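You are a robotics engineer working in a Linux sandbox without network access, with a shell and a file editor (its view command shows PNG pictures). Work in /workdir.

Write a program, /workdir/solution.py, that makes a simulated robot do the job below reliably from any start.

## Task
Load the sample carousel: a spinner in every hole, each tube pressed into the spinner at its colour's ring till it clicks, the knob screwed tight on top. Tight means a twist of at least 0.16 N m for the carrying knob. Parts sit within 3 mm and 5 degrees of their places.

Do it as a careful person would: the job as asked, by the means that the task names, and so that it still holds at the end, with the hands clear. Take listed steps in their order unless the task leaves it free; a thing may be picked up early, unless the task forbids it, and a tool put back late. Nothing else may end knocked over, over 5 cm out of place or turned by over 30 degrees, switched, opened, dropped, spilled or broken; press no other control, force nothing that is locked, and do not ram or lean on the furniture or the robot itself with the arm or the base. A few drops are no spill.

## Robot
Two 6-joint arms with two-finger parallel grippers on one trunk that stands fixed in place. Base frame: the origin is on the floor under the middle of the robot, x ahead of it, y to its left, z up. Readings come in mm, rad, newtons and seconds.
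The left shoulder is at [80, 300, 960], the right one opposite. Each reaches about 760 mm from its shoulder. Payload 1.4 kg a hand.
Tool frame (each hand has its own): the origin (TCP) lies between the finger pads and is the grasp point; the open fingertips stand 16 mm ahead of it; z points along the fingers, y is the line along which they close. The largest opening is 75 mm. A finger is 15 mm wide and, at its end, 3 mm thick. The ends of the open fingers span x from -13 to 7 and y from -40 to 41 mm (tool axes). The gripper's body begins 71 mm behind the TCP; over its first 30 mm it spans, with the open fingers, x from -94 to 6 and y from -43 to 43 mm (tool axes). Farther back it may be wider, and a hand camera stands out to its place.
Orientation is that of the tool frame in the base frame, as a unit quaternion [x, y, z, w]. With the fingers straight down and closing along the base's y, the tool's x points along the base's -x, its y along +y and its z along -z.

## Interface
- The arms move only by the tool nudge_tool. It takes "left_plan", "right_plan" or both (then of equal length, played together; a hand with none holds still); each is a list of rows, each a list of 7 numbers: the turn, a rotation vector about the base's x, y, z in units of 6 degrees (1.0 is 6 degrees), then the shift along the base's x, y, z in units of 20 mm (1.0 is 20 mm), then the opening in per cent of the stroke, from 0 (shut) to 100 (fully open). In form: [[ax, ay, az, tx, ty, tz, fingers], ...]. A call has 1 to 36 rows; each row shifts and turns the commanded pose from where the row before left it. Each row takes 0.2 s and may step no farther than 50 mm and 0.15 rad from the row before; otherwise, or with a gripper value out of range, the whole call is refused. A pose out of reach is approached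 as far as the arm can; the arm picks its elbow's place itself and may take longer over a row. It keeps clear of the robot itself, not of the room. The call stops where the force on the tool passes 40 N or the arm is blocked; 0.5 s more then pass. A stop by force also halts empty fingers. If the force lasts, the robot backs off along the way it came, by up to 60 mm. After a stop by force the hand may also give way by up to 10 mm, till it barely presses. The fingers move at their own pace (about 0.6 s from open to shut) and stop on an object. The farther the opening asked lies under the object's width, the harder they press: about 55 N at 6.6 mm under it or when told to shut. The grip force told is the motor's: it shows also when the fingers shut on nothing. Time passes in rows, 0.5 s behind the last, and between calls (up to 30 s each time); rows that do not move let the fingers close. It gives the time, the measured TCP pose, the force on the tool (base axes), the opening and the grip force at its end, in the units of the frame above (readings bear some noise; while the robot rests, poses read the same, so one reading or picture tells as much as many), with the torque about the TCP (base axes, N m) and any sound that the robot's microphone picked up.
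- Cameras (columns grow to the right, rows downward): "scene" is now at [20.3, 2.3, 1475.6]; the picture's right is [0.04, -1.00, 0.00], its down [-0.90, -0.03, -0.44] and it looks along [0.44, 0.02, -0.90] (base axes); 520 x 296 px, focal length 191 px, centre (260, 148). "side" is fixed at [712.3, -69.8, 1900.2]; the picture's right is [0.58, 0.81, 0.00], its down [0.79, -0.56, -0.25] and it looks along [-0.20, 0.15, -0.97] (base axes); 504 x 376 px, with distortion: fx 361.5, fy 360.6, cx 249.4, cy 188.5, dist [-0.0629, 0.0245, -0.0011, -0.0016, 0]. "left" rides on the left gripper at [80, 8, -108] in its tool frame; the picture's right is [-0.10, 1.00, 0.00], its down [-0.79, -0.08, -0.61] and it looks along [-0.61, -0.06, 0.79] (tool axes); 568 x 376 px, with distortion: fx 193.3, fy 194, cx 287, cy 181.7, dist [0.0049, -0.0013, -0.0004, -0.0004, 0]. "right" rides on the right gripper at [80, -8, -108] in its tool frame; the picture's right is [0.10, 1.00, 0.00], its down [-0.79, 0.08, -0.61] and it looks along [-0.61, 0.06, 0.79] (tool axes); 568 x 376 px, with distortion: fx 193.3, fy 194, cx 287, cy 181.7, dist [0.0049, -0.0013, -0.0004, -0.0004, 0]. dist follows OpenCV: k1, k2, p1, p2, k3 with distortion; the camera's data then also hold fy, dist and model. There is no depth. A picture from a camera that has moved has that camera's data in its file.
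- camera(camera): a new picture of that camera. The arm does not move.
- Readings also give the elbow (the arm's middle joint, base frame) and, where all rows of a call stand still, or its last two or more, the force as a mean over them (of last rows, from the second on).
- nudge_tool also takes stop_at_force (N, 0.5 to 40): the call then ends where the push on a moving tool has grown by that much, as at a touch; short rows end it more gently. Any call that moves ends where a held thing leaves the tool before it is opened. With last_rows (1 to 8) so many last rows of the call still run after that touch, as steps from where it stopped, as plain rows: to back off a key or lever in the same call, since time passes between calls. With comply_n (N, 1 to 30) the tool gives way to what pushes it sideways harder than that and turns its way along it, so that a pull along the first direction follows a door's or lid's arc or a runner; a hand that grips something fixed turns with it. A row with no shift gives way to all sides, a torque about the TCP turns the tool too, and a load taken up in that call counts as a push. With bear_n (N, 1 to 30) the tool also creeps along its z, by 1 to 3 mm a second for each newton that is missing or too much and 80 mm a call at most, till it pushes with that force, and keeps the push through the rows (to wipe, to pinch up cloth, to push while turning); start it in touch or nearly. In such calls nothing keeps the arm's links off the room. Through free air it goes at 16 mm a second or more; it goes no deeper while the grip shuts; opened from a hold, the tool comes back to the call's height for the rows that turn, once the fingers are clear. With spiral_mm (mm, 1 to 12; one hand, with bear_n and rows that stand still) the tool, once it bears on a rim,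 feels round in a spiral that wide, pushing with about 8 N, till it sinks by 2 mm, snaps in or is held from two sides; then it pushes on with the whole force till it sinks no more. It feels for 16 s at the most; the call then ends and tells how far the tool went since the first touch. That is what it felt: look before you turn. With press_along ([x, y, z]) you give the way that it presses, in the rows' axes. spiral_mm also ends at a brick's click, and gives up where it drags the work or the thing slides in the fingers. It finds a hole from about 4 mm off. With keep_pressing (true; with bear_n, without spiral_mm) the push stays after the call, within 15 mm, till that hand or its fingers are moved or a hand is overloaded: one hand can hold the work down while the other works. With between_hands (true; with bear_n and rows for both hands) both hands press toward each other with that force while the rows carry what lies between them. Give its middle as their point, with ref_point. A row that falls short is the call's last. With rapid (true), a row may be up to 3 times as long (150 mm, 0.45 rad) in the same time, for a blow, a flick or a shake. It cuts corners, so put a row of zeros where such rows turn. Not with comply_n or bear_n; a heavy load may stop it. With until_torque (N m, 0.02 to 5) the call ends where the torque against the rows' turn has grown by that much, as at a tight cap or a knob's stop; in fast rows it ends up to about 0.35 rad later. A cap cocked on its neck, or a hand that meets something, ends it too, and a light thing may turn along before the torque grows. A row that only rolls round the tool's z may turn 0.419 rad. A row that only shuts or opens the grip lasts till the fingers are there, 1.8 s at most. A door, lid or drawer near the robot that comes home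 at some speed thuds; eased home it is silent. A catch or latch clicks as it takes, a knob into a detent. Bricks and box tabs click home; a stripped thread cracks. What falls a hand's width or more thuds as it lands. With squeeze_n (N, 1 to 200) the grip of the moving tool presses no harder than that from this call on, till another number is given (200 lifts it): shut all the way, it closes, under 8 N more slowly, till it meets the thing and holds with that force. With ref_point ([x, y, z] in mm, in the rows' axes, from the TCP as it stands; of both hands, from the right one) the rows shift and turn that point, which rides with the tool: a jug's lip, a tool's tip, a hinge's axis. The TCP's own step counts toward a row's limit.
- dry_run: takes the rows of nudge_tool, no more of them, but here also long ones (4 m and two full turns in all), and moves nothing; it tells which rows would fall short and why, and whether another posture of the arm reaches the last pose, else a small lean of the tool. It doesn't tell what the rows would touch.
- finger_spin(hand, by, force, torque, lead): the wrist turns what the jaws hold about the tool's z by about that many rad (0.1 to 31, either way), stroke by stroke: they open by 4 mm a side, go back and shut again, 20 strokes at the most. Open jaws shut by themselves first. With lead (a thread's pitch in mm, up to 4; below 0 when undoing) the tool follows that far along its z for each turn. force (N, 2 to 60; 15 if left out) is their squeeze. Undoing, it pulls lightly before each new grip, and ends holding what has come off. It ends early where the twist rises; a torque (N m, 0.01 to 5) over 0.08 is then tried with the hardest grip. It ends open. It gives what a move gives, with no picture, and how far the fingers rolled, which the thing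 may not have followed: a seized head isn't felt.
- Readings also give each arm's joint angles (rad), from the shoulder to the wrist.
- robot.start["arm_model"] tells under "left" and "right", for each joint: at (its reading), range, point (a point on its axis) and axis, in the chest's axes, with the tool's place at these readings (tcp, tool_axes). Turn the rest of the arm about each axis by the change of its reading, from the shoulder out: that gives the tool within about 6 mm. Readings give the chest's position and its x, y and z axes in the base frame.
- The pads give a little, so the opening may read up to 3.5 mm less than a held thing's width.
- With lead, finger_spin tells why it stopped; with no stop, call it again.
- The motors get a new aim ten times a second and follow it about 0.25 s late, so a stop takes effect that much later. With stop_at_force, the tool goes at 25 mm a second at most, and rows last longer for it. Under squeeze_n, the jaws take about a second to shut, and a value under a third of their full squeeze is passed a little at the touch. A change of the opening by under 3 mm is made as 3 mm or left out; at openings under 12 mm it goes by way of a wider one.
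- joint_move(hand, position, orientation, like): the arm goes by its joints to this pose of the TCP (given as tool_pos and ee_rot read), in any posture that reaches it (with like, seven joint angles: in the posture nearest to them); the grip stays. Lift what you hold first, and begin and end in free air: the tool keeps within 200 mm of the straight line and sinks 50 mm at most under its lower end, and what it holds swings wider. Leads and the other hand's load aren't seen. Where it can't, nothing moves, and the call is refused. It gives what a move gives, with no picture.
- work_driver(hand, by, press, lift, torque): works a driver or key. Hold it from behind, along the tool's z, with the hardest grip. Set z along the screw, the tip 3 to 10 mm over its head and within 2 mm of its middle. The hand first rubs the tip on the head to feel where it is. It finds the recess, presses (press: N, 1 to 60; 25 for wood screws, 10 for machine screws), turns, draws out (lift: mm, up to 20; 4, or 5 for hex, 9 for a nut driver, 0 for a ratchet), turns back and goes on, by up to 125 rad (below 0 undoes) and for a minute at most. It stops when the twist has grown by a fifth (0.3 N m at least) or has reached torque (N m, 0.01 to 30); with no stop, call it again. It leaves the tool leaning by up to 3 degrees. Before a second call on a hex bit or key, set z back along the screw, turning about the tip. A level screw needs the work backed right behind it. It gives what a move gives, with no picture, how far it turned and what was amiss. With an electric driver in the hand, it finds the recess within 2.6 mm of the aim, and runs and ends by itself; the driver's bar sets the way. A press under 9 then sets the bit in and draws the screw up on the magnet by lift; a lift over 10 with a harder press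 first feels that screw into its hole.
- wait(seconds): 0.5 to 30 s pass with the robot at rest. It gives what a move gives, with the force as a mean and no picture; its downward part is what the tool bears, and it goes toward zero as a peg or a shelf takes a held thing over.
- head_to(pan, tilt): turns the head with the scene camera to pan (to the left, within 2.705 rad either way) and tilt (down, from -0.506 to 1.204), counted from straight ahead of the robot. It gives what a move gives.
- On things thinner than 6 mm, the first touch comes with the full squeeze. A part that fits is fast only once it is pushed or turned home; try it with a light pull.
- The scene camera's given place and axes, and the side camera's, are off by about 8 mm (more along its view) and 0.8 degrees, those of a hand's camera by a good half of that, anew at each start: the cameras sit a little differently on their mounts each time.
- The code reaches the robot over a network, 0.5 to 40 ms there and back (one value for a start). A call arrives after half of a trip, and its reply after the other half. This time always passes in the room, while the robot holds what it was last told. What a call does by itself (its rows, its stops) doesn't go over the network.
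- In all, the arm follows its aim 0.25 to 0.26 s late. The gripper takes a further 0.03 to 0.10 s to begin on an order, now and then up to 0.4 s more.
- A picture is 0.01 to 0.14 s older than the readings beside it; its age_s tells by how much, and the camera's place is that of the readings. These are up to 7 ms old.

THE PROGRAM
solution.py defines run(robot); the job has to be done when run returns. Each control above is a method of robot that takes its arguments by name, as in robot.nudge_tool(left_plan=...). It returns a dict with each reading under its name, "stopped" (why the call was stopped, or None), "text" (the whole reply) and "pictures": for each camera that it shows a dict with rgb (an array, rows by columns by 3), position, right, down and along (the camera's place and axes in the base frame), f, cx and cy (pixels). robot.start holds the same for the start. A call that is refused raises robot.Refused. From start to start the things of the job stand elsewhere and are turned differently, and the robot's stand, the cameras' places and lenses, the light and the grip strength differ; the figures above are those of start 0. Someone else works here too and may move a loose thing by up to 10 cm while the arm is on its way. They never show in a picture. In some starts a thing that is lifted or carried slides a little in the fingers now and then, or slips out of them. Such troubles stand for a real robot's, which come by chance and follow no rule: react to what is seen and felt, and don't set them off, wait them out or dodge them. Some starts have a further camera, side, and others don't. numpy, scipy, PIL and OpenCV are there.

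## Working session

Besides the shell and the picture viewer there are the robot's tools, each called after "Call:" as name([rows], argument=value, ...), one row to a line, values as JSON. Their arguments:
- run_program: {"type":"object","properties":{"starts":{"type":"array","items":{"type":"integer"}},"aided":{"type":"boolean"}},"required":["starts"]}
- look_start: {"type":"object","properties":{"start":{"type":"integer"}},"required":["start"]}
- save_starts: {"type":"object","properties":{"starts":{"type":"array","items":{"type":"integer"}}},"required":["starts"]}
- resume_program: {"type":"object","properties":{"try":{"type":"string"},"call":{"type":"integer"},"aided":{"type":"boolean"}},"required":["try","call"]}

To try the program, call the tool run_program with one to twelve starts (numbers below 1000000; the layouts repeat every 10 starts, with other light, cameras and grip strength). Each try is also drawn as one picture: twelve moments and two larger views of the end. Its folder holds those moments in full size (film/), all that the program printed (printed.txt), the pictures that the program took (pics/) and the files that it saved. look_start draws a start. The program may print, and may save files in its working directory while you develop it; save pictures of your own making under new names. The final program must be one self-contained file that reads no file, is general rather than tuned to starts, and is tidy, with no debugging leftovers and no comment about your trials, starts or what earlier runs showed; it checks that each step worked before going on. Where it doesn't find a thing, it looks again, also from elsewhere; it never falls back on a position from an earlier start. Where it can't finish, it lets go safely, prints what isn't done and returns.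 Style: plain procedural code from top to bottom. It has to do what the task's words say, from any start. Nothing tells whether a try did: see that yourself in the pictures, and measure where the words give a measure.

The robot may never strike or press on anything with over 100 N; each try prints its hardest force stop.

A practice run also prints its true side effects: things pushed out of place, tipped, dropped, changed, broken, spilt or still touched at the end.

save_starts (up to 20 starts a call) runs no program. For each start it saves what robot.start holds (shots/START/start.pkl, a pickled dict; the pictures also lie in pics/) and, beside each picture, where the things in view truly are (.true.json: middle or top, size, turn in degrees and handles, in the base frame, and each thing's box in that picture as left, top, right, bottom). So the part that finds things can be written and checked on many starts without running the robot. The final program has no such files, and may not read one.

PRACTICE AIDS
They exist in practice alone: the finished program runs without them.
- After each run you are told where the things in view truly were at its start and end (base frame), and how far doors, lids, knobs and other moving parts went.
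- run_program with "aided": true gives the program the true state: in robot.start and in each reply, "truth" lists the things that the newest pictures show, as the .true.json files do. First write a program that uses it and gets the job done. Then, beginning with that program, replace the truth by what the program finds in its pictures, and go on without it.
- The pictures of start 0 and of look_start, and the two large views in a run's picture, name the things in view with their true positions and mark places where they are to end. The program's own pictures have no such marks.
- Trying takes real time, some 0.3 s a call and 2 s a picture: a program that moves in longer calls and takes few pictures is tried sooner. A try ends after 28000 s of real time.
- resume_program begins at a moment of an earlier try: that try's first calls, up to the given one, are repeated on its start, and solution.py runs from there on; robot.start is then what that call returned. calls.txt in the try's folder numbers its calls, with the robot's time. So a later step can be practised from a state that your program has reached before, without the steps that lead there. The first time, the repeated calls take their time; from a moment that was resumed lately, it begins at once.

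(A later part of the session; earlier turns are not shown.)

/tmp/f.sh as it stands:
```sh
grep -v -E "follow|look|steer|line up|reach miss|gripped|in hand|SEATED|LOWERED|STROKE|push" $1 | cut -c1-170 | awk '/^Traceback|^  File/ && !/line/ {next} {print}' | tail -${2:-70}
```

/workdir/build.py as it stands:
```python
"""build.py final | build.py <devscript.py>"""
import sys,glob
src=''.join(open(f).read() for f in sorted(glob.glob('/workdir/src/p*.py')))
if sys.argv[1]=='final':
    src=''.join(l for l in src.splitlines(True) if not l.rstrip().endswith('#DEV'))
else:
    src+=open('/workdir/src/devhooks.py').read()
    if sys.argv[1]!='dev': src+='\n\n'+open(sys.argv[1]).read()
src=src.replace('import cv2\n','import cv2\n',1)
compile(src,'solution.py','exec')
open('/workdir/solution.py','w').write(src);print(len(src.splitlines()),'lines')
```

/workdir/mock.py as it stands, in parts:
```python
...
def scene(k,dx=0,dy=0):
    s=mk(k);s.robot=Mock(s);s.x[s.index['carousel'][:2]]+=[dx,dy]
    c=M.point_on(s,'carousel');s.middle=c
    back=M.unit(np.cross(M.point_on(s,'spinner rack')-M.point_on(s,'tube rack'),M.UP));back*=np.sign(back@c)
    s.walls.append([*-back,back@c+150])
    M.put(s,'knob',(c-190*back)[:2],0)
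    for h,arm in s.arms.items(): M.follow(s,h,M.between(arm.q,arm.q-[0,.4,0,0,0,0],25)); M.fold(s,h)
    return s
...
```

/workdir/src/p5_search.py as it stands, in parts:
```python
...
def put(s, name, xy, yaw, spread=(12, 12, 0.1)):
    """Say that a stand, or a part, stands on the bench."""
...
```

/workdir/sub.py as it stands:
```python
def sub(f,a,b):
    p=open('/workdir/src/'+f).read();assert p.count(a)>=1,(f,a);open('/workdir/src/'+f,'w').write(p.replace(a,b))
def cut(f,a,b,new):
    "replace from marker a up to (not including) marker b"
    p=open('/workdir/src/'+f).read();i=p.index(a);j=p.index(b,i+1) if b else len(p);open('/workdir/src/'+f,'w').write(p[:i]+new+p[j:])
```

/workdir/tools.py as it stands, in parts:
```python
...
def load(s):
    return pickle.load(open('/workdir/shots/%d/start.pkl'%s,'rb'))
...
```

```bash
cd /workdir && (NOTE=1 timeout 550 python mock.py 6 > /tmp/m6.txt 2>&1 & NOTE=1 timeout 550 python mock.py 9 > /tmp/m9.txt 2>&1; wait); sh /tmp/f.sh /tmp/m6.txt 60 | grep -v "^view"; echo ------; sh /tmp/f.sh /tmp/m9.txt 70 | grep -v "^view"
```

```text
lowered to [-0.59  0.22 -4.71] [ 0.05 -0.01] 55.43
PLAN spinner 4 to 6 left cost 0.37 tilt 54.00 depth 39.22
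lowered to [-0.49  0.34 -4.7 ] [ 0.05 -0.02] 50.09
PLAN spinner 3 to 1 left cost 0.38 tilt 45.00 depth 39.22
lowered to [-0.69  0.28 -4.86] [0.01 0.  ] 66.90
PLAN spinner 2 to 7 left cost 0.40 tilt 45.00 depth 39.22
lowered to [-0.61  0.38 -4.83] [ 0.01 -0.  ] 59.42
PLAN spinner 1 to 0 left cost 0.32 tilt 51.00 depth 39.22
lowered to [-0.69  0.35 -4.9 ] [ 0.01 -0.  ] 83.75
PLAN white tube to 4 right cost 2.03 tilt 81.00 depth 74.22
lowered to [-0.3  -0.12 -4.83] [0.12 0.05] 47.13
PRESS white tube right 1.00 177.00 69.00
PLAN green tube to 3 left cost 1.07 tilt 87.00 depth 123.55
lowered to [-0.44  0.09 -4.94] [ 0.03 -0.02] 61.00
PRESS green tube left 0.77 177.00 60.00
PLAN purple tube to 5 left cost 6.18 tilt 84.00 depth 41.33
lowered to [-0.39  0.21 -4.88] [ 0.02 -0.02] 63.01
PRESS purple tube right 0.74 177.00 54.00
PLAN yellow tube to 2 left cost 0.49 tilt 63.00 depth 123.55
lowered to [-0.5   0.17 -4.82] [-0.02 -0.  ] 55.29
PRESS yellow tube left 0.72 177.00 48.00
PLAN orange tube to 6 right cost 0.47 tilt 57.00 depth 123.55
lowered to [-0.48 -0.23 -5.05] [0.03 0.01] 52.95
PRESS orange tube right 0.70 177.00 45.00
PLAN blue tube to 1 right cost 0.52 tilt 69.00 depth 123.55
lowered to [-0.33 -0.25 -5.07] [0.08 0.05] 51.34
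PRESS blue tube left 0.70 177.00 39.00
PLAN black tube to 7 right cost 0.46 tilt 54.00 depth 123.55
lowered to [-0.49 -0.29 -5.13] [0.02 0.01] 55.80
PRESS black tube right 0.70 177.00 39.00
PLAN red tube to 0 right cost 0.48 tilt 60.00 depth 123.55
lowered to [-0.43 -0.3  -5.06] [0.03 0.02] 58.13
PRESS red tube left 0.70 177.00 39.00
PLAN knob to None left cost 0.41 tilt 51.00 depth 8.00
lowered to [-0.65  0.23 -4.71] [-0.48  0.15] 44.46
KNOB ON 7.70
TIGHTEN left 78.00 114.00
done
6 calls 706 rows 5236 42s
------
lowered to [-0.74 -0.31 -4.89] [0.02 0.01] 103.63
PRESS white tube left 0.70 177.00 39.00
PLAN yellow tube to 2 left cost 0.46 tilt 51.00 depth 123.55
lowered to [-0.78 -0.56 -4.89] [0.01 0.01] 113.69
PRESS yellow tube left 0.70 177.00 39.00
PLAN purple tube to 5 left cost 0.51 tilt 36.00 depth 123.55
lowered to [-0.82 -0.23 -4.94] [0.02 0.01] 87.40
PRESS purple tube left 0.70 177.00 39.00
PLAN blue tube to 1 left cost 0.46 tilt 51.00 depth 123.55
lowered to [-0.94 -0.65 -4.85] [0.02 0.01] 120.34
PRESS blue tube left 0.70 177.00 39.00
PLAN orange tube to 6 left cost 0.46 tilt 51.00 depth 123.55
lowered to [-0.96 -0.2  -4.9 ] [ 0.02 -0.  ] 114.95
PRESS orange tube left 0.70 177.00 39.00
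PLAN red tube to 0 left cost 0.46 tilt 51.00 depth 123.55
lowered to [-1.14 -0.54 -4.81] [0.04 0.  ] 122.88
PRESS red tube left 0.70 177.00 39.00
PLAN black tube to 7 left cost 0.46 tilt 51.00 depth 123.55
lowered to [-1.12 -0.29 -4.81] [ 0.03 -0.  ] 121.07
PRESS black tube left 0.70 177.00 39.00
PLAN knob to None left cost inf tilt 12.00 depth 6.40
SETBACK start_knob () no hand can bring the knob to its place 
  File "sol", line 1872, in persist
  File "sol", line 1799, in start_knob
  File "sol", line 1475, in best_transfer
sol.Setback: no hand can bring the knob to its place

PLAN knob to None left cost inf tilt 12.00 depth 6.40
SETBACK start_knob () no hand can bring the knob to its place 
  File "sol", line 1872, in persist
  File "sol", line 1799, in start_knob
  File "sol", line 1475, in best_transfer
sol.Setback: no hand can bring the knob to its place

PLAN knob to None left cost inf tilt 12.00 depth 6.40
SETBACK start_knob () no hand can bring the knob to its place 
  File "sol", line 1872, in persist
  File "sol", line 1799, in start_knob
  File "sol", line 1475, in best_transfer
sol.Setback: no hand can bring the knob to its place

PLAN knob to None left cost inf tilt 12.00 depth 6.40
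SETBACK start_knob () no hand can bring the knob to its place 
  File "sol", line 1872, in persist
  File "sol", line 1799, in start_knob
  File "sol", line 1475, in best_transfer
sol.Setback: no hand can bring the knob to its place

FAILED no hand can bring the knob to its place Traceback (most recent call last):
  File "sol", line 1913, in run
  File "sol", line 1878, in persist
  File "sol", line 1872, in persist
  File "sol", line 1799, in start_knob
  File "sol", line 1475, in best_transfer
sol.Setback: no hand can bring the knob to its place

Not done: no hand can bring the knob to its place
9 calls 546 rows 3848 30s
```

```bash
cd /workdir && cat t5.py | head -40; ls shots/9 shots/9/pics; python - <<'E'
import json,glob
for k in range(20):
    for f in glob.glob(f'shots/{k}/pics/*true.json')+glob.glob(f'shots/{k}/*true.json'):
        d=json.load(open(f))
        d=d if isinstance(d,list) else d.get('things',d)
        for t in d:
            if 'knob' in t['name']: print(k,f.split('/')[-1],{a:b for a,b in t.items() if a not in('box',)})
E
```

```text
from dev import *
M=loadsrc()
TR={0:((583,21,157),(503,269,106),(446,-217,107)),1:((629,33,159),(544,279,99),(470,-234,81)),2:((611,26,159),(446,291,111),(493,-218,84)),3:((571,79,153),(461,318,51),(491,-178,84)),4:((616,48,155),(509,321,111),(488,-251,100)),6:((628,22,162),(482,320,111),(519,-218,84)),7:((589,31,159),(461,300,84),(473,-250,125)),8:((584,59,156),(485,288,100),(433,-212,122)),9:((364,433,200),(200,642,121),(462,172,112))}
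def mk(k):
    st=load(k);s=M.new_state(types.SimpleNamespace(start=st))
    for n,(x,y,a) in zip(M.STANDS,TR[k]): M.put(s,n,[x,y],np.radians(a))
    for i,n in enumerate(M.SPINNERS): M.seat_part(s,n,'spinner rack',[*M.SLOTS[i],6],[.3,.3,.1,.005,.005])
    for i,n in enumerate('white blue orange green yellow purple red black'.split()): M.seat_part(s,n+' tube','tube rack',[*-M.SLOTS[i],6],[.3,.3,.1,.015,.015])
    return s
if __name__=='__main__':
 for k in (map(int,sys.argv[1:])):
    s=mk(k);base=s.arms['left'].points[0];out=[];t=time.time()
    for _ in range(8):
        left=[n for n in M.SPINNERS if s.parts[n].on!='carousel']
        name=min(left,key=lambda n:M.length_of(M.point_on(s,n)-base))
        hole=max((h for h in range(8) if not M.spinner_at(s,h)),key=lambda h:M.length_of(M.point_on(s,'carousel',0,M.HOLES[h])-base))
        pl=M.place_for(s,name,hole);p=M.best_transfer(s,name,pl)
        out.append('%s>%d %s c%.1f t%.0f d%.0f'%(name[-1],hole,p.hand[0],p.cost,p.tilt/M.DEG,p.depth))
        M.seat_part(s,name,pl.on,[*pl.at,pl.mouth],[.4,.4,3,.02,.02],pivot=pl.depth,slot=hole)
    print(k,' | '.join(out),'%.1fs'%(time.time()-t));out=[]
    for c in 'green white yellow blue purple orange red black'.split():
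        name=c+' tube';hole=list(M.COLOURS).index(c);pl=M.place_for(s,name,hole);p=M.best_transfer(s,name,pl)
        out.append('%s %s c%.1f t%.0f d%.0f'%(c,p.hand[0],p.cost,p.tilt/M.DEG,p.depth))
        M.seat_part(s,name,pl.on,[*pl.at,pl.mouth],[.4,.4,3,.02,.02],pivot=pl.depth,slot=hole)
    print(k,' | '.join(out),'%.1fs'%(time.time()-t))
shots/9:
pics
start.pkl

shots/9/pics:
000_left.json
000_left.png
000_left.true.json
000_right.json
000_right.png
000_right.true.json
000_scene.json
000_scene.png
000_scene.true.json
000_side.json
000_side.png
000_side.true.json
```

```bash
cd /workdir && python - <<'E'
import json,glob
d=json.load(open('shots/9/pics/000_side.true.json'))
print(type(d), d.keys() if isinstance(d,dict) else len(d))
d=d if isinstance(d,list) else list(d.values())[0]
for t in d: print(str(t)[:200])
E
grep -h "recognise.*knob" runs/020_*/log.txt; grep -h -E "PLAN|FAILED|SETBACK" runs/020_start29/log.txt | head -20
```

```text
<class 'dict'> dict_keys(['time_s', 'things'])
[24 75s] recognise left knob [  0.87 413.02  95.66   0.  ] share 0.98 of 41
[26 81s] recognise left knob [  0.9  416.27  97.11   0.  ] share 1.00 of 40
[24 81s] recognise left knob [  0.89 433.19  93.5    0.  ] share 0.97 of 40
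[26 88s] recognise left knob [  0.91 438.15  95.36   0.  ] share 0.98 of 41
[24 72s] recognise left knob [  0.84 399.94 128.95   0.  ] share 0.97 of 38
[26 77s] recognise left knob [  0.88 402.28 132.28   0.  ] share 0.95 of 38
[24 81s] recognise right knob [  0.87 451.45  -7.71   0.  ] share 1.00 of 40
[26 86s] recognise right knob [  0.86 456.08 -11.81   0.  ] share 0.97 of 40
[26 78s] recognise left knob [  0.88 422.48  31.54   0.  ] share 0.97 of 40
[28 87s] recognise left knob [  0.88 423.18  30.26   0.  ] share 1.00 of 41
[38 154s] recognise left knob [  0.63 262.38 292.87   0.  ] share 0.95 of 39
[40 163s] recognise left knob [  0.78 267.62 284.99   0.  ] share 1.00 of 41
[48 200s] PLAN spinner 5 to 3 left cost 0.45 tilt 39.00 depth 39.22
[78 320s] PLAN spinner 6 to 4 left cost 0.36 tilt 42.00 depth 39.22
[86 342s] SETBACK load_spinner (4,) the left arm stopped: out of reach 
[86 342s] FAILED the left arm stopped: out of reach Traceback (most recent call last):Traceback (most recent call last):
  File "<stdin>", line 5, in <module>
TypeError: 'float' object is not iterable
```

View /workdir/shots/9/pics/000_side.png

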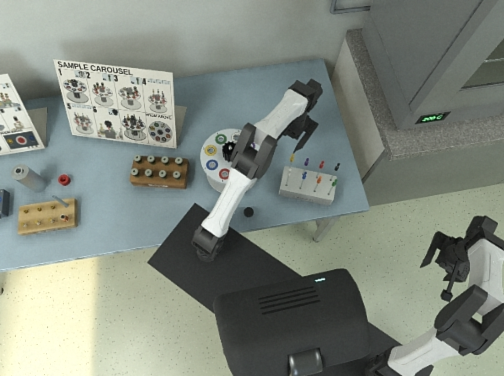

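```bash
cd /workdir && python - <<'E'
import json,glob
for k in range(10):
    for f in sorted(glob.glob(f'shots/{k}/pics/*true.json')):
        d=json.load(open(f))['things']
        t=[t for t in d if 'knob' in t['name']]
        if t: print(k,{a:b for a,b in t[0].items() if a not in('box','size')}); break
E
python - <<'E'
import sys;sys.path.insert(0,'/workdir')
from sub import *
import re
p='/workdir/mock.py';t=open(p).read()
t=t.replace("M.put(s,'knob',(c-190*back)[:2],0)","M.put(s,'knob',{0:(416,97),1:(438,95),3:(402,132),6:(456,-12),8:(423,30),9:(267,285)}.get(k,(c-175*back)[:2]),0)")
open(p,'w').write(t)
E
(NOTE=1 timeout 550 python mock.py 9 0 1 2 > /tmp/m6.txt 2>&1 & NOTE=1 timeout 550 python mock.py 3 4 7 8 > /tmp/m9.txt 2>&1; wait); cat /tmp/m6.txt /tmp/m9.txt | awk '/^PLAN/{printf "%s%s>%s %s c%s t%s d%.0f", $2,($3~/[0-9]/?$3:""),$(NF-7),substr($(NF-6),1,1),$(NF-4),int($(NF-2)),$NF} /^lowered/{printf " e%.0f | ", $NF} /calls|SETBACK|TIGHTEN|OUT OF/{print}'
```

```text
spinner5>3 l c0.48 t36 d39 e110 | spinner6>4 l c0.45 t33 d39 e104 | spinner1>2 l c0.42 t42 d39 e126 | spinner7>5 l c0.44 t36 d39 e110 | spinner2>1 l c0.36 t45 d39 e139 | spinner8>6 l c0.33 t48 d39 e135 | spinner3>0 l c0.34 t48 d39 e146 | spinner4>7 l c0.32 t48 d39 e143 | green>3 l c0.53 t33 d124 e82 | white>4 l c0.46 t51 d124 e104 | yellow>2 l c0.46 t51 d124 e114 | purple>5 l c0.51 t36 d124 e87 | blue>1 l c0.46 t51 d124 e120 | orange>6 l c0.46 t51 d124 e115 | red>0 l c0.46 t51 d124 e123 | black>7 l c0.46 t51 d124 e121 | knob>None l c0.82 t19 d6 e98 | TIGHTEN left 54.00 132.00
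9 calls 682 rows 5168 33s
spinner8>3 l c0.65 t63 d39 e54 | spinner7>4 l c0.91 t57 d23 e47 | spinner6>2 l c0.38 t45 d39 e60 | spinner4>5 l c0.78 t69 d39 e51 | spinner5>1 l c0.32 t51 d39 e91 | spinner3>6 l c0.37 t45 d39 e52 | spinner2>0 l c0.40 t48 d39 e92 | spinner1>7 l c0.32 t51 d39 e88 | green>3 r c2.46 t75 d58 e50 | white>4 r c0.91 t72 d124 e51 | yellow>2 l c0.47 t57 d124 e59 | purple>5 r c0.97 t57 d124 e51 | blue>1 r c0.51 t63 d124 e54 | orange>6 r c0.46 t51 d124 e60 | red>0 r c0.46 t54 d124 e59 | black>7 r c0.46 t51 d124 e66 | knob>None l c0.22 t51 d8 e62 | TIGHTEN left 72.00 126.00
0 calls 701 rows 5361 42s
spinner8>3 l c1.09 t63 d12 e50 | spinner5>4 r c2.41 t69 d12 e44 | spinner7>2 l c0.35 t51 d39 e55 | spinner6>5 r c0.38 t69 d45 e75 | spinner4>1 l c0.34 t48 d39 e73 | spinner3>6 l c0.36 t54 d39 e55 | spinner2>0 l c0.38 t45 d39 e75 | spinner1>7 l c0.32 t51 d39 e75 | green>3 l c1.14 t81 d124 e52 | white>4 r c2.24 t87 d124 e43 | yellow>2 l c0.49 t63 d124 e55 | purple>5 l c1.99 t75 d74 e50 | blue>1 r c0.62 t72 d124 e52 | orange>6 r c0.47 t57 d124 e51 | red>0 r c0.48 t60 d124 e53 | black>7 r c0.46 t54 d124 e52 | knob>None l c0.23 t51 d8 e47 | TIGHTEN left 78.00 120.00
1 calls 703 rows 5492 41s
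spinner8>3 l c1.12 t69 d45 e52 | spinner5>4 r c1.21 t66 d12 e51 | spinner7>2 l c0.40 t48 d39 e56 | spinner6>5 l c1.12 t60 d12 e50 | spinner4>1 l c0.34 t48 d39 e79 | spinner3>6 l c0.38 t51 d39 e55 | spinner2>0 l c0.38 t45 d39 e80 | spinner1>7 l c0.32 t51 d39 e80 | green>3 l c0.97 t78 d124 e55 | white>4 r c1.10 t81 d124 e45 | yellow>2 l c0.48 t60 d124 e55 | purple>5 l c1.66 t72 d91 e50 | blue>1 r c0.52 t69 d124 e56 | orange>6 r c0.46 t54 d124 e54 | red>0 r c0.47 t57 d124 e55 | black>7 r c0.46 t51 d124 e54 | knob>None l c0.21 t51 d8 e53 | TIGHTEN left 78.00 120.00
2 calls 700 rows 5226 43s
spinner5>3 l c0.75 t48 d28 e49 | spinner6>4 l c0.49 t51 d34 e54 | spinner1>2 l c0.36 t48 d39 e77 | spinner7>5 l c0.58 t57 d39 e52 | spinner2>1 l c0.34 t48 d39 e95 | spinner3>6 l c0.33 t48 d39 e80 | spinner8>0 l c0.32 t51 d39 e107 | spinner4>7 l c0.32 t51 d39 e101 | green>3 l c0.85 t66 d124 e57 | white>4 r c0.67 t75 d124 e55 | yellow>2 l c0.46 t51 d124 e56 | purple>5 l c1.08 t63 d124 e58 | blue>1 r c0.56 t69 d124 e49 | orange>6 r c0.46 t51 d124 e52 | red>0 r c0.48 t60 d124 e58 | black>7 r c0.46 t51 d124 e54 | knob>None l c0.20 t51 d8 e75 | TIGHTEN left 66.00 132.00
3 calls 695 rows 5334 42s
spinner8>3 l c1.04 t60 d12 e55 | spinner5>4 r c1.28 t69 d12 e50 | spinner7>2 l c0.37 t48 d39 e53 | spinner6>5 l c0.78 t69 d39 e53 | spinner4>1 l c0.35 t48 d39 e78 | spinner3>6 l c0.38 t48 d39 e55 | spinner2>0 l c0.39 t45 d39 e82 | spinner1>7 l c0.32 t51 d39 e84 | green>3 r c4.07 t87 d25 e47 | white>4 r c1.28 t81 d124 e46 | yellow>2 l c0.48 t60 d124 e53 | purple>5 r c1.16 t66 d124 e53 | blue>1 r c0.63 t72 d124 e49 | orange>6 r c0.47 t57 d124 e56 | red>0 r c0.48 t60 d124 e51 | black>7 r c0.46 t54 d124 e53 | knob>None l c0.23 t51 d8 e55 | TIGHTEN left 78.00 126.00
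4 calls 716 rows 5488 47s
spinner6>3 l c0.83 t63 d39 e54 | spinner5>4 l c0.93 t57 d23 e46 | spinner7>2 l c0.34 t48 d39 e67 | spinner8>5 l c0.90 t57 d18 e52 | spinner2>1 l c0.38 t51 d39 e91 | spinner1>6 l c0.33 t48 d39 e59 | spinner3>0 l c0.35 t48 d39 e92 | spinner4>7 l c0.32 t51 d39 e87 | green>3 r c2.35 t78 d58 e50 | white>4 r c1.16 t75 d124 e51 | yellow>2 l c0.47 t57 d124 e59 | purple>5 r c0.81 t60 d124 e52 | blue>1 r c0.53 t63 d124 e48 | orange>6 r c0.46 t51 d124 e54 | red>0 r c0.46 t54 d124 e54 | black>7 r c0.46 t51 d124 e61 | knob>None l c0.21 t51 d8 e62 | TIGHTEN left 78.00 126.00
7 calls 715 rows 5384 39s
spinner8>3 l c0.75 t63 d39 e51 | spinner7>4 l c0.63 t54 d28 e49 | spinner6>2 l c0.37 t48 d39 e71 | spinner5>5 l c0.64 t63 d39 e50 | spinner4>1 l c0.35 t48 d39 e90 | spinner3>6 l c0.37 t48 d39 e70 | spinner2>0 l c0.39 t48 d39 e97 | spinner1>7 l c0.32 t51 d39 e94 | green>3 r c3.03 t81 d41 e50 | white>4 l c1.38 t66 d91 e49 | yellow>2 l c0.46 t54 d124 e56 | purple>5 r c0.98 t60 d124 e50 | blue>1 r c0.81 t69 d124 e53 | orange>6 r c0.46 t54 d124 e59 | red>0 r c0.47 t57 d124 e53 | black>7 r c0.46 t51 d124 e56 | knob>None l c0.21 t51 d8 e68 | TIGHTEN left 78.00 132.00
8 calls 691 rows 5302 40s
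```

```bash
cd /workdir && python build.py dev
```

```text
1975 lines
```

Call:
run_program(starts=[30,31,32,33,34,35,36,37,38,39,41,46])

```text
start 30: the program ran to its end; ended at 609 s after 300 calls; force stops 0; side effects: none; picture: runs/022_start30/film.png
truly, at the start (base frame, mm): sample carousel middle [583.0, 21.0, 839.0], turned -91.0 degrees; carousel spinner middle [498.0, 190.0, 783.0], turned 16.0 degrees; carousel spinner middle [484.0, 238.0, 783.0], turned 41.0 degrees; carousel spinner middle [470.0, 286.0, 783.0], turned 66.0 degrees; carousel spinner middle [457.0, 334.0, 783.0], turned 91.0 degrees; carousel spinner middle [549.0, 204.0, 783.0], turned 116.0 degrees; carousel spinner middle [536.0, 252.0, 783.0], turned 141.0 degrees; carousel spinner middle [522.0, 300.0, 783.0], turned 166.0 degrees; carousel spinner middle [509.0, 349.0, 783.0], turned -169.0 degrees; red-capped tube middle [479.0, -233.0, 836.0], turned 17.0 degrees; blue-capped tube middle [414.0, -200.0, 836.0], turned 17.0 degrees; yellow-capped tube middle [451.0, -137.0, 836.0], turned 17.0 degrees; green-capped tube middle [441.0, -296.0, 836.0], turned 17.0 degrees; white-capped tube middle [400.0, -153.0, 836.0], turned 17.0 degrees; purple-capped tube middle [464.0, -185.0, 836.0], turned 17.0 degrees; orange-capped tube middle [427.0, -248.0, 836.0], turned 17.0 degrees
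truly, at the end (base frame, mm): sample carousel middle [583.0, 21.0, 839.0], turned -91.0 degrees; carousel spinner middle [556.0, 88.0, 861.0], turned 7.0 degrees; carousel spinner middle [612.0, 87.0, 861.0], turned 49.0 degrees; carousel spinner middle [649.0, -8.0, 861.0], turned 21.0 degrees; carousel spinner middle [649.0, 47.0, 861.0], turned 13.0 degrees; carousel spinner middle [516.0, -6.0, 861.0], turned 93.0 degrees; carousel spinner middle [517.0, 49.0, 861.0], turned 141.0 degrees; carousel spinner middle [555.0, -45.0, 861.0], turned 124.0 degrees; carousel spinner middle [610.0, -46.0, 861.0], turned -174.0 degrees; red-capped tube middle [479.0, -233.0, 836.0], turned 17.0 degrees; blue-capped tube middle [414.0, -200.0, 836.0], turned 17.0 degrees; yellow-capped tube middle [451.0, -137.0, 836.0], turned 17.0 degrees; green-capped tube middle [441.0, -296.0, 836.0], turned 17.0 degrees; white-capped tube middle [400.0, -153.0, 836.0], turned 17.0 degrees; purple-capped tube middle [464.0, -185.0, 836.0], turned 17.0 degrees; orange-capped tube middle [427.0, -248.0, 836.0], turned 17.0 degrees
Not done: no free way for the left arm

start 31: the program ran to its end; ended at 2737 s after 1227 calls; force stops 0; side effects: none; picture: runs/022_start31/film.png
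truly, at the start (base frame, mm): sample carousel middle [629.0, 33.0, 839.0], turned -89.0 degrees; carousel spinner middle [531.0, 201.0, 783.0], turned 10.0 degrees; carousel spinner middle [522.0, 250.0, 783.0], turned 35.0 degrees; carousel spinner middle [513.0, 299.0, 783.0], turned 60.0 degrees; carousel spinner middle [505.0, 348.0, 783.0], turned 85.0 degrees; carousel spinner middle [584.0, 210.0, 783.0], turned 110.0 degrees; carousel spinner middle [576.0, 259.0, 783.0], turned 135.0 degrees; carousel spinner middle [567.0, 309.0, 783.0], turned 160.0 degrees; carousel spinner middle [558.0, 358.0, 783.0], turned -175.0 degrees; red-capped tube middle [507.0, -263.0, 836.0], turned 7.0 degrees; blue-capped tube middle [450.0, -220.0, 836.0], turned 7.0 degrees; yellow-capped tube middle [498.0, -164.0, 836.0], turned 7.0 degrees; green-capped tube middle [462.0, -320.0, 836.0], turned 7.0 degrees; white-capped tube middle [444.0, -170.0, 836.0], turned 7.0 degrees; purple-capped tube middle [501.0, -214.0, 836.0], turned 7.0 degrees; orange-capped tube middle [457.0, -270.0, 836.0], turned 20.0 degrees
truly, at the end (base frame, mm): sample carousel middle [626.0, 32.0, 839.0], turned -92.0 degrees; carousel spinner middle [651.0, -36.0, 861.0], turned 8.0 degrees; carousel spinner middle [656.0, 97.0, 861.0], turned 4.0 degrees; carousel spinner middle [692.0, 2.0, 861.0], turned 22.0 degrees; carousel spinner middle [694.0, 57.0, 861.0], turned 44.0 degrees; carousel spinner middle [559.0, 6.0, 861.0], turned 90.0 degrees; carousel spinner middle [561.0, 61.0, 861.0], turned 97.0 degrees; carousel spinner middle [596.0, -34.0, 861.0], turned 122.0 degrees; carousel spinner middle [601.0, 99.0, 861.0], turned 152.0 degrees; red-capped tube middle [561.0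, 61.0, 847.0], turned 22.0 degrees; blue-capped tube middle [601.0, 99.0, 847.0], turned 18.0 degrees; yellow-capped tube middle [656.0, 97.0, 847.0], turned 30.0 degrees; white-capped tube middle [692.0, 2.0, 847.0], turned 10.0 degrees; purple-capped tube middle [651.0, -36.0, 847.0], turned 95.0 degrees; orange-capped tube middle [596.0, -34.0, 847.0], turned 41.0 degrees; black-capped tube middle [559.0, 6.0, 847.0], turned 42.0 degrees
done

start 32: the program ran to its end; ended at 1615 s after 773 calls; force stops 0; side effects: none; picture: runs/022_start32/film.png
truly, at the start (base frame, mm): sample carousel middle [611.0, 26.0, 839.0], turned -87.0 degrees; carousel spinner middle [449.0, 211.0, 783.0], turned 22.0 degrees; carousel spinner middle [431.0, 257.0, 783.0], turned 47.0 degrees; carousel spinner middle [412.0, 304.0, 783.0], turned 72.0 degrees; carousel spinner middle [393.0, 350.0, 783.0], turned 97.0 degrees; carousel spinner middle [499.0, 231.0, 783.0], turned 122.0 degrees; carousel spinner middle [481.0, 278.0, 783.0], turned 147.0 degrees; carousel spinner middle [462.0, 324.0, 783.0], turned 172.0 degrees; carousel spinner middle [443.0, 370.0, 783.0], turned -163.0 degrees; red-capped tube middle [527.0, -250.0, 836.0], turned 7.0 degrees; blue-capped tube middle [470.0, -207.0, 836.0], turned 7.0 degrees; yellow-capped tube middle [517.0, -151.0, 836.0], turned 7.0 degrees; green-capped tube middle [480.0, -306.0, 836.0], turned 7.0 degrees; white-capped tube middle [463.0, -158.0, 836.0], turned 7.0 degrees; purple-capped tube middle [521.0, -200.0, 836.0], turned 7.0 degrees; orange-capped tube middle [474.0, -257.0, 836.0], turned 7.0 degrees
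truly, at the end (base frame, mm): sample carousel middle [611.0, 26.0, 839.0], turned -87.0 degrees; carousel spinner middle [679.0, 2.0, 861.0], turned 1.0 degrees; carousel spinner middle [588.0, -43.0, 861.0], turned 28.0 degrees; carousel spinner middle [636.0, 94.0, 861.0], turned 32.0 degrees; carousel spinner middle [676.0, 57.0, 861.0], turned 72.0 degrees; carousel spinner middle [544.0, 49.0, 861.0], turned 104.0 degrees; carousel spinner middle [546.0, -6.0, 861.0], turned 140.0 degrees; carousel spinner middle [580.0, 91.0, 861.0], turned 136.0 degrees; carousel spinner middle [642.0, -39.0, 861.0], turned 150.0 degrees; red-capped tube middle [527.0, -250.0, 836.0], turned 7.0 degrees; blue-capped tube middle [580.0, 91.0, 847.0], turned 27.0 degrees; yellow-capped tube middle [636.0, 94.0, 847.0], turned 31.0 degrees; green-capped tube middle [676.0, 57.0, 847.0], turned -19.0 degrees; white-capped tube middle [679.0, 2.0, 847.0], turned 80.0 degrees; purple-capped tube middle [642.0, -39.0, 847.0], turned 26.0 degrees; orange-capped tube middle [588.0, -43.0, 847.0], turned 25.0 degrees
Not done: the black tube did not click

start 33: the program ran to its end; ended at 2546 s after 1160 calls; force stops 0; side effects: none; picture: runs/022_start33/film.png
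truly, at the start (base frame, mm): sample carousel middle [571.0, 79.0, 839.0], turned -95.0 degrees; carousel spinner middle [393.0, 276.0, 783.0], turned -39.0 degrees; carousel spinner middle [424.0, 315.0, 783.0], turned -14.0 degrees; carousel spinner middle [456.0, 354.0, 783.0], turned 11.0 degrees; carousel spinner middle [487.0, 393.0, 783.0], turned 36.0 degrees; carousel spinner middle [435.0, 243.0, 783.0], turned 61.0 degrees; carousel spinner middle [466.0, 282.0, 783.0], turned 86.0 degrees; carousel spinner middle [498.0, 320.0, 783.0], turned 111.0 degrees; carousel spinner middle [529.0, 359.0, 783.0], turned 136.0 degrees; red-capped tube middle [517.0, -217.0, 836.0], turned -7.0 degrees; blue-capped tube middle [471.0, -162.0, 836.0], turned -7.0 degrees; yellow-capped tube middle [531.0, -118.0, 836.0], turned -7.0 degrees; green-capped tube middle [458.0, -260.0, 836.0], turned -7.0 degrees; white-capped tube middle [477.0, -112.0, 836.0], turned -7.0 degrees; purple-capped tube middle [523.0, -167.0, 836.0], turned -7.0 degrees; orange-capped tube middle [463.0, -211.0, 836.0], turned -7.0 degrees
truly, at the end (base frame, mm): sample carousel middle [542.0, 48.0, 839.0], turned -131.0 degrees; carousel spinner middle [610.0, 26.0, 861.0], turned -86.0 degrees; carousel spinner middle [574.0, -16.0, 861.0], turned -92.0 degrees; carousel spinner middle [519.0, -20.0, 861.0], turned -20.0 degrees; carousel spinner middle [477.0, 16.0, 861.0], turned -45.0 degrees; carousel spinner middle [606.0, 80.0, 861.0], turned -3.0 degrees; carousel spinner middle [564.0, 116.0, 861.0], turned 29.0 degrees; carousel spinner middle [510.0, 112.0, 861.0], turned 44.0 degrees; carousel spinner middle [474.0, 70.0, 861.0], turned 66.0 degrees; red-capped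 tube middle [510.0, 112.0, 847.0], turned -10.0 degrees; blue-capped tube middle [564.0, 116.0, 847.0], turned -15.0 degrees; yellow-capped tube middle [606.0, 80.0, 847.0], turned -14.0 degrees; green-capped tube middle [610.0, 26.0, 847.0], turned -73.0 degrees; white-capped tube middle [574.0, -16.0, 847.0], turned -7.0 degrees; purple-capped tube middle [519.0, -20.0, 847.0], turned 1.0 degrees; orange-capped tube middle [477.0, 16.0, 847.0], turned -20.0 degrees
Not done: the carousel is not where it was

start 34: the program ran to its end; ended at 3871 s after 1597 calls; force stops 0; side effects: none; picture: runs/022_start34/film.png
truly, at the start (base frame, mm): sample carousel middle [616.0, 48.0, 839.0], turned -93.0 degrees; carousel spinner middle [511.0, 241.0, 783.0], turned 21.0 degrees; carousel spinner middle [493.0, 288.0, 783.0], turned 46.0 degrees; carousel spinner middle [475.0, 334.0, 783.0], turned 71.0 degrees; carousel spinner middle [457.0, 381.0, 783.0], turned 96.0 degrees; carousel spinner middle [561.0, 260.0, 783.0], turned 121.0 degrees; carousel spinner middle [543.0, 307.0, 783.0], turned 146.0 degrees; carousel spinner middle [526.0, 354.0, 783.0], turned 171.0 degrees; carousel spinner middle [508.0, 400.0, 783.0], turned -164.0 degrees; red-capped tube middle [521.0, -285.0, 836.0], turned 3.0 degrees; blue-capped tube middle [466.0, -238.0, 836.0], turned 3.0 degrees; yellow-capped tube middle [517.0, -185.0, 836.0], turned 3.0 degrees; green-capped tube middle [469.0, -338.0, 836.0], turned 3.0 degrees; white-capped tube middle [463.0, -188.0, 836.0], turned 3.0 degrees; purple-capped tube middle [517.0, -235.0, 836.0], turned 3.0 degrees; orange-capped tube middle [466.0, -288.0, 836.0], turned 3.0 degrees
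truly, at the end (base frame, mm): sample carousel middle [610.0, 42.0, 839.0], turned -102.0 degrees; carousel spinner middle [670.0, 2.0, 861.0], turned -4.0 degrees; carousel spinner middle [623.0, -28.0, 861.0], turned 42.0 degrees; carousel spinner middle [651.0, 102.0, 861.0], turned 19.0 degrees; carousel spinner middle [681.0, 56.0, 861.0], turned 56.0 degrees; carousel spinner middle [540.0, 29.0, 861.0], turned 99.0 degrees; carousel spinner middle [551.0, 82.0, 861.0], turned 99.0 degrees; carousel spinner middle [570.0, -17.0, 861.0], turned 106.0 degrees; carousel spinner middle [597.0, 112.0, 861.0], turned 148.0 degrees; red-capped tube middle [551.0, 82.0, 847.0], turned 29.0 degrees; blue-capped tube middle [597.0, 112.0, 847.0], turned 22.0 degrees; yellow-capped tube middle [651.0, 102.0, 847.0], turned 24.0 degrees; green-capped tube middle [681.0, 56.0, 847.0], turned -6.0 degrees; white-capped tube middle [670.0, 2.0, 847.0], turned 42.0 degrees; purple-capped tube middle [623.0, -28.0, 847.0], turned 75.0 degrees; orange-capped tube middle [570.0, -17.0, 847.0], turned 25.0 degrees
Not done: the knob did not come tight

start 35: the program ran to its end; ended at 845 s after 406 calls; force stops 0; side effects: run tube blue is still touched; run tube orange is still touched; picture: runs/022_start35/film.png
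truly, at the start (base frame, mm): sample carousel middle [605.0, 30.0, 839.0], turned -86.0 degrees; carousel spinner middle [411.0, 224.0, 783.0], turned -5.0 degrees; carousel spinner middle [415.0, 274.0, 783.0], turned 20.0 degrees; carousel spinner middle [420.0, 323.0, 783.0], turned 45.0 degrees; carousel spinner middle [424.0, 373.0, 783.0], turned 70.0 degrees; carousel spinner middle [465.0, 219.0, 783.0], turned 95.0 degrees; carousel spinner middle [469.0, 269.0, 783.0], turned 120.0 degrees; carousel spinner middle [473.0, 319.0, 783.0], turned 145.0 degrees; carousel spinner middle [477.0, 369.0, 783.0], turned 170.0 degrees; red-capped tube middle [430.0, -217.0, 836.0], turned 0.0 degrees; blue-capped tube middle [375.0, -170.0, 836.0], turned 0.0 degrees; yellow-capped tube middle [427.0, -117.0, 836.0], turned 2.0 degrees; green-capped tube middle [380.0, -270.0, 836.0], turned 5.0 degrees; white-capped tube middle [374.0, -121.0, 836.0], turned 0.0 degrees; purple-capped tube middle [428.0, -167.0, 836.0], turned 2.0 degrees; orange-capped tube middle [376.0, -220.0, 836.0], turned 1.0 degrees
truly, at the end (base frame, mm): sample carousel middle [605.0, 30.0, 839.0], turned -86.0 degrees; carousel spinner middle [674.0, 8.0, 861.0], turned -24.0 degrees; carousel spinner middle [670.0, 63.0, 861.0], turned -52.0 degrees; carousel spinner middle [627.0, 99.0, 861.0], turned 28.0 degrees; carousel spinner middle [584.0, -39.0, 861.0], turned 32.0 degrees; carousel spinner middle [638.0, -34.0, 861.0], turned 71.0 degrees; carousel spinner middle [573.0, 95.0, 861.0], turned 104.0 degrees; carousel spinner middle [541.0, -2.0, 861.0], turned 124.0 degrees; carousel spinner middle [537.0, 52.0, 861.0], turned 135.0 degrees; red-capped tube middle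 [424.0, -227.0, 837.0], turned 3.0 degrees; blue-capped tube middle [366.0, -184.0, 837.0], turned 7.0 degrees; yellow-capped tube middle [415.0, -126.0, 837.0], turned 5.0 degrees; green-capped tube middle [377.0, -284.0, 836.0], turned 8.0 degrees; white-capped tube middle [674.0, 8.0, 847.0], turned 28.0 degrees; purple-capped tube middle [419.0, -178.0, 837.0], turned 6.0 degrees; orange-capped tube middle [371.0, -235.0, 838.0], turned -7.0 degrees
Not done: no free way for the left arm

start 36: the program ran to its end; ended at 335 s after 179 calls; force stops 0; side effects: run spinner is still touched; picture: runs/022_start36/film.png
truly, at the start (base frame, mm): sample carousel middle [628.0, 22.0, 839.0], turned -87.0 degrees; carousel spinner middle [481.0, 241.0, 783.0], turned 19.0 degrees; carousel spinner middle [464.0, 288.0, 783.0], turned 44.0 degrees; carousel spinner middle [448.0, 335.0, 783.0], turned 69.0 degrees; carousel spinner middle [431.0, 382.0, 783.0], turned 94.0 degrees; carousel spinner middle [532.0, 258.0, 783.0], turned 119.0 degrees; carousel spinner middle [515.0, 306.0, 783.0], turned 144.0 degrees; carousel spinner middle [499.0, 353.0, 783.0], turned 169.0 degrees; carousel spinner middle [482.0, 400.0, 783.0], turned -166.0 degrees; red-capped tube middle [546.0, -256.0, 836.0], turned -6.0 degrees; blue-capped tube middle [499.0, -202.0, 836.0], turned -6.0 degrees; yellow-capped tube middle [557.0, -158.0, 836.0], turned -6.0 degrees; green-capped tube middle [487.0, -301.0, 836.0], turned -6.0 degrees; white-capped tube middle [504.0, -152.0, 836.0], turned -6.0 degrees; purple-capped tube middle [550.0, -207.0, 836.0], turned -6.0 degrees; orange-capped tube middle [492.0, -251.0, 836.0], turned -6.0 degrees
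truly, at the end (base frame, mm): sample carousel middle [628.0, 22.0, 839.0], turned -87.0 degrees; carousel spinner middle [696.0, -2.0, 861.0], turned 1.0 degrees; carousel spinner middle [464.0, 288.0, 783.0], turned 44.0 degrees; carousel spinner middle [693.0, 55.0, 927.0], turned 14.0 degrees; carousel spinner middle [431.0, 382.0, 783.0], turned 94.0 degrees; carousel spinner middle [532.0, 258.0, 783.0], turned 119.0 degrees; carousel spinner middle [515.0, 306.0, 783.0], turned 144.0 degrees; carousel spinner middle [499.0, 353.0, 783.0], turned 169.0 degrees; carousel spinner middle [482.0, 400.0, 783.0], turned -166.0 degrees; red-capped tube middle [546.0, -256.0, 836.0], turned -6.0 degrees; blue-capped tube middle [499.0, -202.0, 836.0], turned -6.0 degrees; yellow-capped tube middle [557.0, -158.0, 836.0], turned -6.0 degrees; green-capped tube middle [487.0, -301.0, 836.0], turned -6.0 degrees; white-capped tube middle [504.0, -152.0, 836.0], turned -6.0 degrees; purple-capped tube middle [550.0, -207.0, 836.0], turned -6.0 degrees; orange-capped tube middle [492.0, -251.0, 836.0], turned -6.0 degrees
Not done: the spinner 7 did not go in

start 37: the program ran to its end; ended at 66 s after 30 calls; force stops 0; side effects: none; picture: runs/022_start37/film.png
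truly, at the start (base frame, mm): sample carousel middle [589.0, 31.0, 839.0], turned -87.0 degrees; carousel spinner middle [425.0, 229.0, 783.0], turned -7.0 degrees; carousel spinner middle [431.0, 279.0, 783.0], turned 18.0 degrees; carousel spinner middle [437.0, 329.0, 783.0], turned 43.0 degrees; carousel spinner middle [443.0, 378.0, 783.0], turned 68.0 degrees; carousel spinner middle [479.0, 223.0, 783.0], turned 93.0 degrees; carousel spinner middle [485.0, 272.0, 783.0], turned 118.0 degrees; carousel spinner middle [491.0, 322.0, 783.0], turned 143.0 degrees; carousel spinner middle [497.0, 372.0, 783.0], turned 168.0 degrees; red-capped tube middle [518.0, -262.0, 836.0], turned 35.0 degrees; blue-capped tube middle [447.0, -251.0, 836.0], turned 35.0 degrees; yellow-capped tube middle [462.0, -179.0, 836.0], turned 35.0 degrees; green-capped tube middle [502.0, -334.0, 836.0], turned 35.0 degrees; white-capped tube middle [418.0, -210.0, 836.0], turned 35.0 degrees; purple-capped tube middle [489.0, -221.0, 836.0], turned 35.0 degrees; orange-capped tube middle [474.0, -293.0, 836.0], turned 35.0 degrees
truly, at the end (base frame, mm): sample carousel middle [589.0, 31.0, 839.0], turned -87.0 degrees; carousel spinner middle [425.0, 229.0, 783.0], turned -7.0 degrees; carousel spinner middle [431.0, 279.0, 783.0], turned 18.0 degrees; carousel spinner middle [437.0, 329.0, 783.0], turned 43.0 degrees; carousel spinner middle [443.0, 378.0, 783.0], turned 68.0 degrees; carousel spinner middle [479.0, 223.0, 783.0], turned 93.0 degrees; carousel spinner middle [485.0, 272.0, 783.0], turned 118.0 degrees; carousel spinner middle [491.0, 322.0, 783.0], turned 143.0 degrees; carousel spinner middle [497.0, 372.0, 783.0], turned 168.0 degrees; red-capped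 tube middle [518.0, -262.0, 836.0], turned 35.0 degrees; blue-capped tube middle [447.0, -251.0, 836.0], turned 35.0 degrees; yellow-capped tube middle [462.0, -179.0, 836.0], turned 35.0 degrees; green-capped tube middle [502.0, -334.0, 836.0], turned 35.0 degrees; white-capped tube middle [418.0, -210.0, 836.0], turned 35.0 degrees; purple-capped tube middle [489.0, -221.0, 836.0], turned 35.0 degrees; orange-capped tube middle [474.0, -293.0, 836.0], turned 35.0 degrees
Not done: the tube rack was not found

start 38: the program ran to its end; ended at 3745 s after 1600 calls; force stops 0; side effects: none; picture: runs/022_start38/film.png
truly, at the start (base frame, mm): sample carousel middle [584.0, 59.0, 839.0], turned -90.0 degrees; carousel spinner middle [472.0, 210.0, 783.0], turned 11.0 degrees; carousel spinner middle [463.0, 259.0, 783.0], turned 36.0 degrees; carousel spinner middle [454.0, 308.0, 783.0], turned 61.0 degrees; carousel spinner middle [444.0, 357.0, 783.0], turned 86.0 degrees; carousel spinner middle [525.0, 220.0, 783.0], turned 111.0 degrees; carousel spinner middle [516.0, 269.0, 783.0], turned 136.0 degrees; carousel spinner middle [507.0, 318.0, 783.0], turned 161.0 degrees; carousel spinner middle [498.0, 367.0, 783.0], turned -174.0 degrees; red-capped tube middle [477.0, -226.0, 836.0], turned 32.0 degrees; blue-capped tube middle [407.0, -212.0, 836.0], turned 32.0 degrees; yellow-capped tube middle [427.0, -141.0, 836.0], turned 32.0 degrees; green-capped tube middle [458.0, -297.0, 836.0], turned 32.0 degrees; white-capped tube middle [381.0, -169.0, 836.0], turned 32.0 degrees; purple-capped tube middle [451.0, -184.0, 836.0], turned 32.0 degrees; orange-capped tube middle [431.0, -255.0, 836.0], turned 32.0 degrees
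truly, at the end (base frame, mm): sample carousel middle [568.0, 41.0, 839.0], turned -114.0 degrees; carousel spinner middle [566.0, -30.0, 861.0], turned 11.0 degrees; carousel spinner middle [620.0, 91.0, 861.0], turned -12.0 degrees; carousel spinner middle [617.0, -10.0, 861.0], turned 3.0 degrees; carousel spinner middle [639.0, 40.0, 861.0], turned 58.0 degrees; carousel spinner middle [496.0, 43.0, 861.0], turned 65.0 degrees; carousel spinner middle [518.0, 93.0, 861.0], turned 76.0 degrees; carousel spinner middle [516.0, -8.0, 861.0], turned 102.0 degrees; carousel spinner middle [569.0, 113.0, 861.0], turned 132.0 degrees; red-capped tube middle [518.0, 93.0, 847.0], turned 31.0 degrees; blue-capped tube middle [569.0, 113.0, 847.0], turned 50.0 degrees; yellow-capped tube middle [620.0, 91.0, 847.0], turned 42.0 degrees; green-capped tube middle [639.0, 40.0, 847.0], turned 9.0 degrees; white-capped tube middle [617.0, -10.0, 847.0], turned 32.0 degrees; purple-capped tube middle [566.0, -30.0, 847.0], turned 83.0 degrees; orange-capped tube middle [516.0, -8.0, 847.0], turned 30.0 degrees
Not done: the carousel is not where it was

start 39: the program ran to its end; ended at 1542 s after 754 calls; force stops 0; side effects: none; picture: runs/022_start39/film.png
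truly, at the start (base frame, mm): sample carousel middle [364.0, 433.0, 839.0], turned -48.0 degrees; carousel spinner middle [216.0, 563.0, 783.0], turned 31.0 degrees; carousel spinner middle [190.0, 606.0, 783.0], turned 56.0 degrees; carousel spinner middle [164.0, 649.0, 783.0], turned 81.0 degrees; carousel spinner middle [138.0, 692.0, 783.0], turned 106.0 degrees; carousel spinner middle [262.0, 591.0, 783.0], turned 131.0 degrees; carousel spinner middle [236.0, 634.0, 783.0], turned 156.0 degrees; carousel spinner middle [211.0, 677.0, 783.0], turned -179.0 degrees; carousel spinner middle [185.0, 720.0, 783.0], turned -154.0 degrees; red-capped tube middle [496.0, 159.0, 836.0], turned 22.0 degrees; blue-capped tube middle [429.0, 184.0, 836.0], turned 22.0 degrees; yellow-capped tube middle [460.0, 251.0, 836.0], turned 22.0 degrees; green-capped tube middle [465.0, 92.0, 836.0], turned 22.0 degrees; white-capped tube middle [410.0, 231.0, 836.0], turned 22.0 degrees; purple-capped tube middle [477.0, 205.0, 836.0], turned 22.0 degrees; orange-capped tube middle [446.0, 138.0, 836.0], turned 22.0 degrees
truly, at the end (base frame, mm): sample carousel middle [364.0, 433.0, 839.0], turned -48.0 degrees; carousel spinner middle [394.0, 498.0, 861.0], turned 37.0 degrees; carousel spinner middle [431.0, 457.0, 861.0], turned 0.0 degrees; carousel spinner middle [429.0, 403.0, 861.0], turned 2.0 degrees; carousel spinner middle [388.0, 365.0, 861.0], turned 45.0 degrees; carousel spinner middle [339.0, 500.0, 861.0], turned 119.0 degrees; carousel spinner middle [298.0, 463.0, 861.0], turned 108.0 degrees; carousel spinner middle [296.0, 409.0, 861.0], turned 126.0 degrees; carousel spinner middle [333.0, 368.0, 861.0], turned 148.0 degrees; red-capped tube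 middle [296.0, 409.0, 848.0], turned 65.0 degrees; blue-capped tube middle [298.0, 463.0, 847.0], turned 74.0 degrees; yellow-capped tube middle [339.0, 500.0, 847.0], turned 64.0 degrees; green-capped tube middle [394.0, 498.0, 847.0], turned 98.0 degrees; white-capped tube middle [431.0, 457.0, 847.0], turned 56.0 degrees; purple-capped tube middle [429.0, 403.0, 847.0], turned 36.0 degrees; orange-capped tube middle [388.0, 365.0, 847.0], turned 54.0 degrees
Not done: the red tube did not click

start 41: the program ran to its end; ended at 198 s after 86 calls; force stops 0; side effects: run spinner is still touched; picture: runs/022_start41/film.png
truly, at the start (base frame, mm): sample carousel middle [629.0, 33.0, 839.0], turned -89.0 degrees; carousel spinner middle [531.0, 201.0, 783.0], turned 10.0 degrees; carousel spinner middle [522.0, 250.0, 783.0], turned 35.0 degrees; carousel spinner middle [513.0, 299.0, 783.0], turned 60.0 degrees; carousel spinner middle [505.0, 348.0, 783.0], turned 85.0 degrees; carousel spinner middle [584.0, 210.0, 783.0], turned 110.0 degrees; carousel spinner middle [576.0, 259.0, 783.0], turned 135.0 degrees; carousel spinner middle [567.0, 309.0, 783.0], turned 160.0 degrees; carousel spinner middle [558.0, 358.0, 783.0], turned -175.0 degrees; red-capped tube middle [507.0, -262.0, 836.0], turned 6.0 degrees; blue-capped tube middle [447.0, -221.0, 836.0], turned 7.0 degrees; yellow-capped tube middle [495.0, -163.0, 836.0], turned 9.0 degrees; green-capped tube middle [462.0, -320.0, 836.0], turned 15.0 degrees; white-capped tube middle [443.0, -170.0, 836.0], turned 7.0 degrees; purple-capped tube middle [501.0, -213.0, 836.0], turned 7.0 degrees; orange-capped tube middle [454.0, -273.0, 836.0], turned 11.0 degrees
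truly, at the end (base frame, mm): sample carousel middle [629.0, 33.0, 839.0], turned -89.0 degrees; carousel spinner middle [531.0, 201.0, 783.0], turned 10.0 degrees; carousel spinner middle [522.0, 250.0, 783.0], turned 35.0 degrees; carousel spinner middle [697.0, 4.0, 964.0], turned 28.0 degrees; carousel spinner middle [695.0, 61.0, 861.0], turned 43.0 degrees; carousel spinner middle [584.0, 210.0, 783.0], turned 110.0 degrees; carousel spinner middle [576.0, 259.0, 783.0], turned 135.0 degrees; carousel spinner middle [567.0, 309.0, 783.0], turned 160.0 degrees; carousel spinner middle [558.0, 358.0, 783.0], turned -175.0 degrees; red-capped tube middle [507.0, -262.0, 836.0], turned 6.0 degrees; blue-capped tube middle [447.0, -222.0, 836.0], turned 7.0 degrees; yellow-capped tube middle [495.0, -163.0, 836.0], turned 9.0 degrees; green-capped tube middle [462.0, -320.0, 836.0], turned 15.0 degrees; white-capped tube middle [443.0, -170.0, 836.0], turned 7.0 degrees; purple-capped tube middle [501.0, -213.0, 836.0], turned 7.0 degrees; orange-capped tube middle [454.0, -273.0, 836.0], turned 11.0 degrees
Not done: a pose is out of the left arm's reach

start 46: the program ran to its end; ended at 304 s after 170 calls; force stops 0; side effects: run spinner is still touched; picture: runs/022_start46/film.png
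truly, at the start (base frame, mm): sample carousel middle [628.0, 22.0, 839.0], turned -87.0 degrees; carousel spinner middle [481.0, 241.0, 783.0], turned 19.0 degrees; carousel spinner middle [464.0, 288.0, 783.0], turned 44.0 degrees; carousel spinner middle [448.0, 335.0, 783.0], turned 69.0 degrees; carousel spinner middle [431.0, 382.0, 783.0], turned 94.0 degrees; carousel spinner middle [532.0, 258.0, 783.0], turned 119.0 degrees; carousel spinner middle [515.0, 306.0, 783.0], turned 144.0 degrees; carousel spinner middle [499.0, 353.0, 783.0], turned 169.0 degrees; carousel spinner middle [482.0, 400.0, 783.0], turned -166.0 degrees; red-capped tube middle [546.0, -256.0, 836.0], turned -6.0 degrees; blue-capped tube middle [499.0, -202.0, 836.0], turned -6.0 degrees; yellow-capped tube middle [557.0, -158.0, 836.0], turned -6.0 degrees; green-capped tube middle [487.0, -301.0, 836.0], turned -6.0 degrees; white-capped tube middle [504.0, -152.0, 836.0], turned -6.0 degrees; purple-capped tube middle [550.0, -207.0, 836.0], turned -6.0 degrees; orange-capped tube middle [492.0, -251.0, 836.0], turned -6.0 degrees
truly, at the end (base frame, mm): sample carousel middle [628.0, 22.0, 839.0], turned -87.0 degrees; carousel spinner middle [696.0, -1.0, 861.0], turned -1.0 degrees; carousel spinner middle [464.0, 288.0, 783.0], turned 44.0 degrees; carousel spinner middle [694.0, 54.0, 927.0], turned 14.0 degrees; carousel spinner middle [431.0, 382.0, 783.0], turned 94.0 degrees; carousel spinner middle [532.0, 258.0, 783.0], turned 119.0 degrees; carousel spinner middle [515.0, 306.0, 783.0], turned 144.0 degrees; carousel spinner middle [499.0, 353.0, 783.0], turned 169.0 degrees; carousel spinner middle [482.0, 400.0, 783.0], turned -166.0 degrees; red-capped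 tube middle [546.0, -256.0, 836.0], turned -6.0 degrees; blue-capped tube middle [499.0, -202.0, 836.0], turned -6.0 degrees; yellow-capped tube middle [557.0, -158.0, 836.0], turned -6.0 degrees; green-capped tube middle [487.0, -301.0, 836.0], turned -6.0 degrees; white-capped tube middle [504.0, -152.0, 836.0], turned -6.0 degrees; purple-capped tube middle [550.0, -207.0, 836.0], turned -6.0 degrees; orange-capped tube middle [492.0, -251.0, 836.0], turned -6.0 degrees
Not done: the spinner 7 could not be lined up
```

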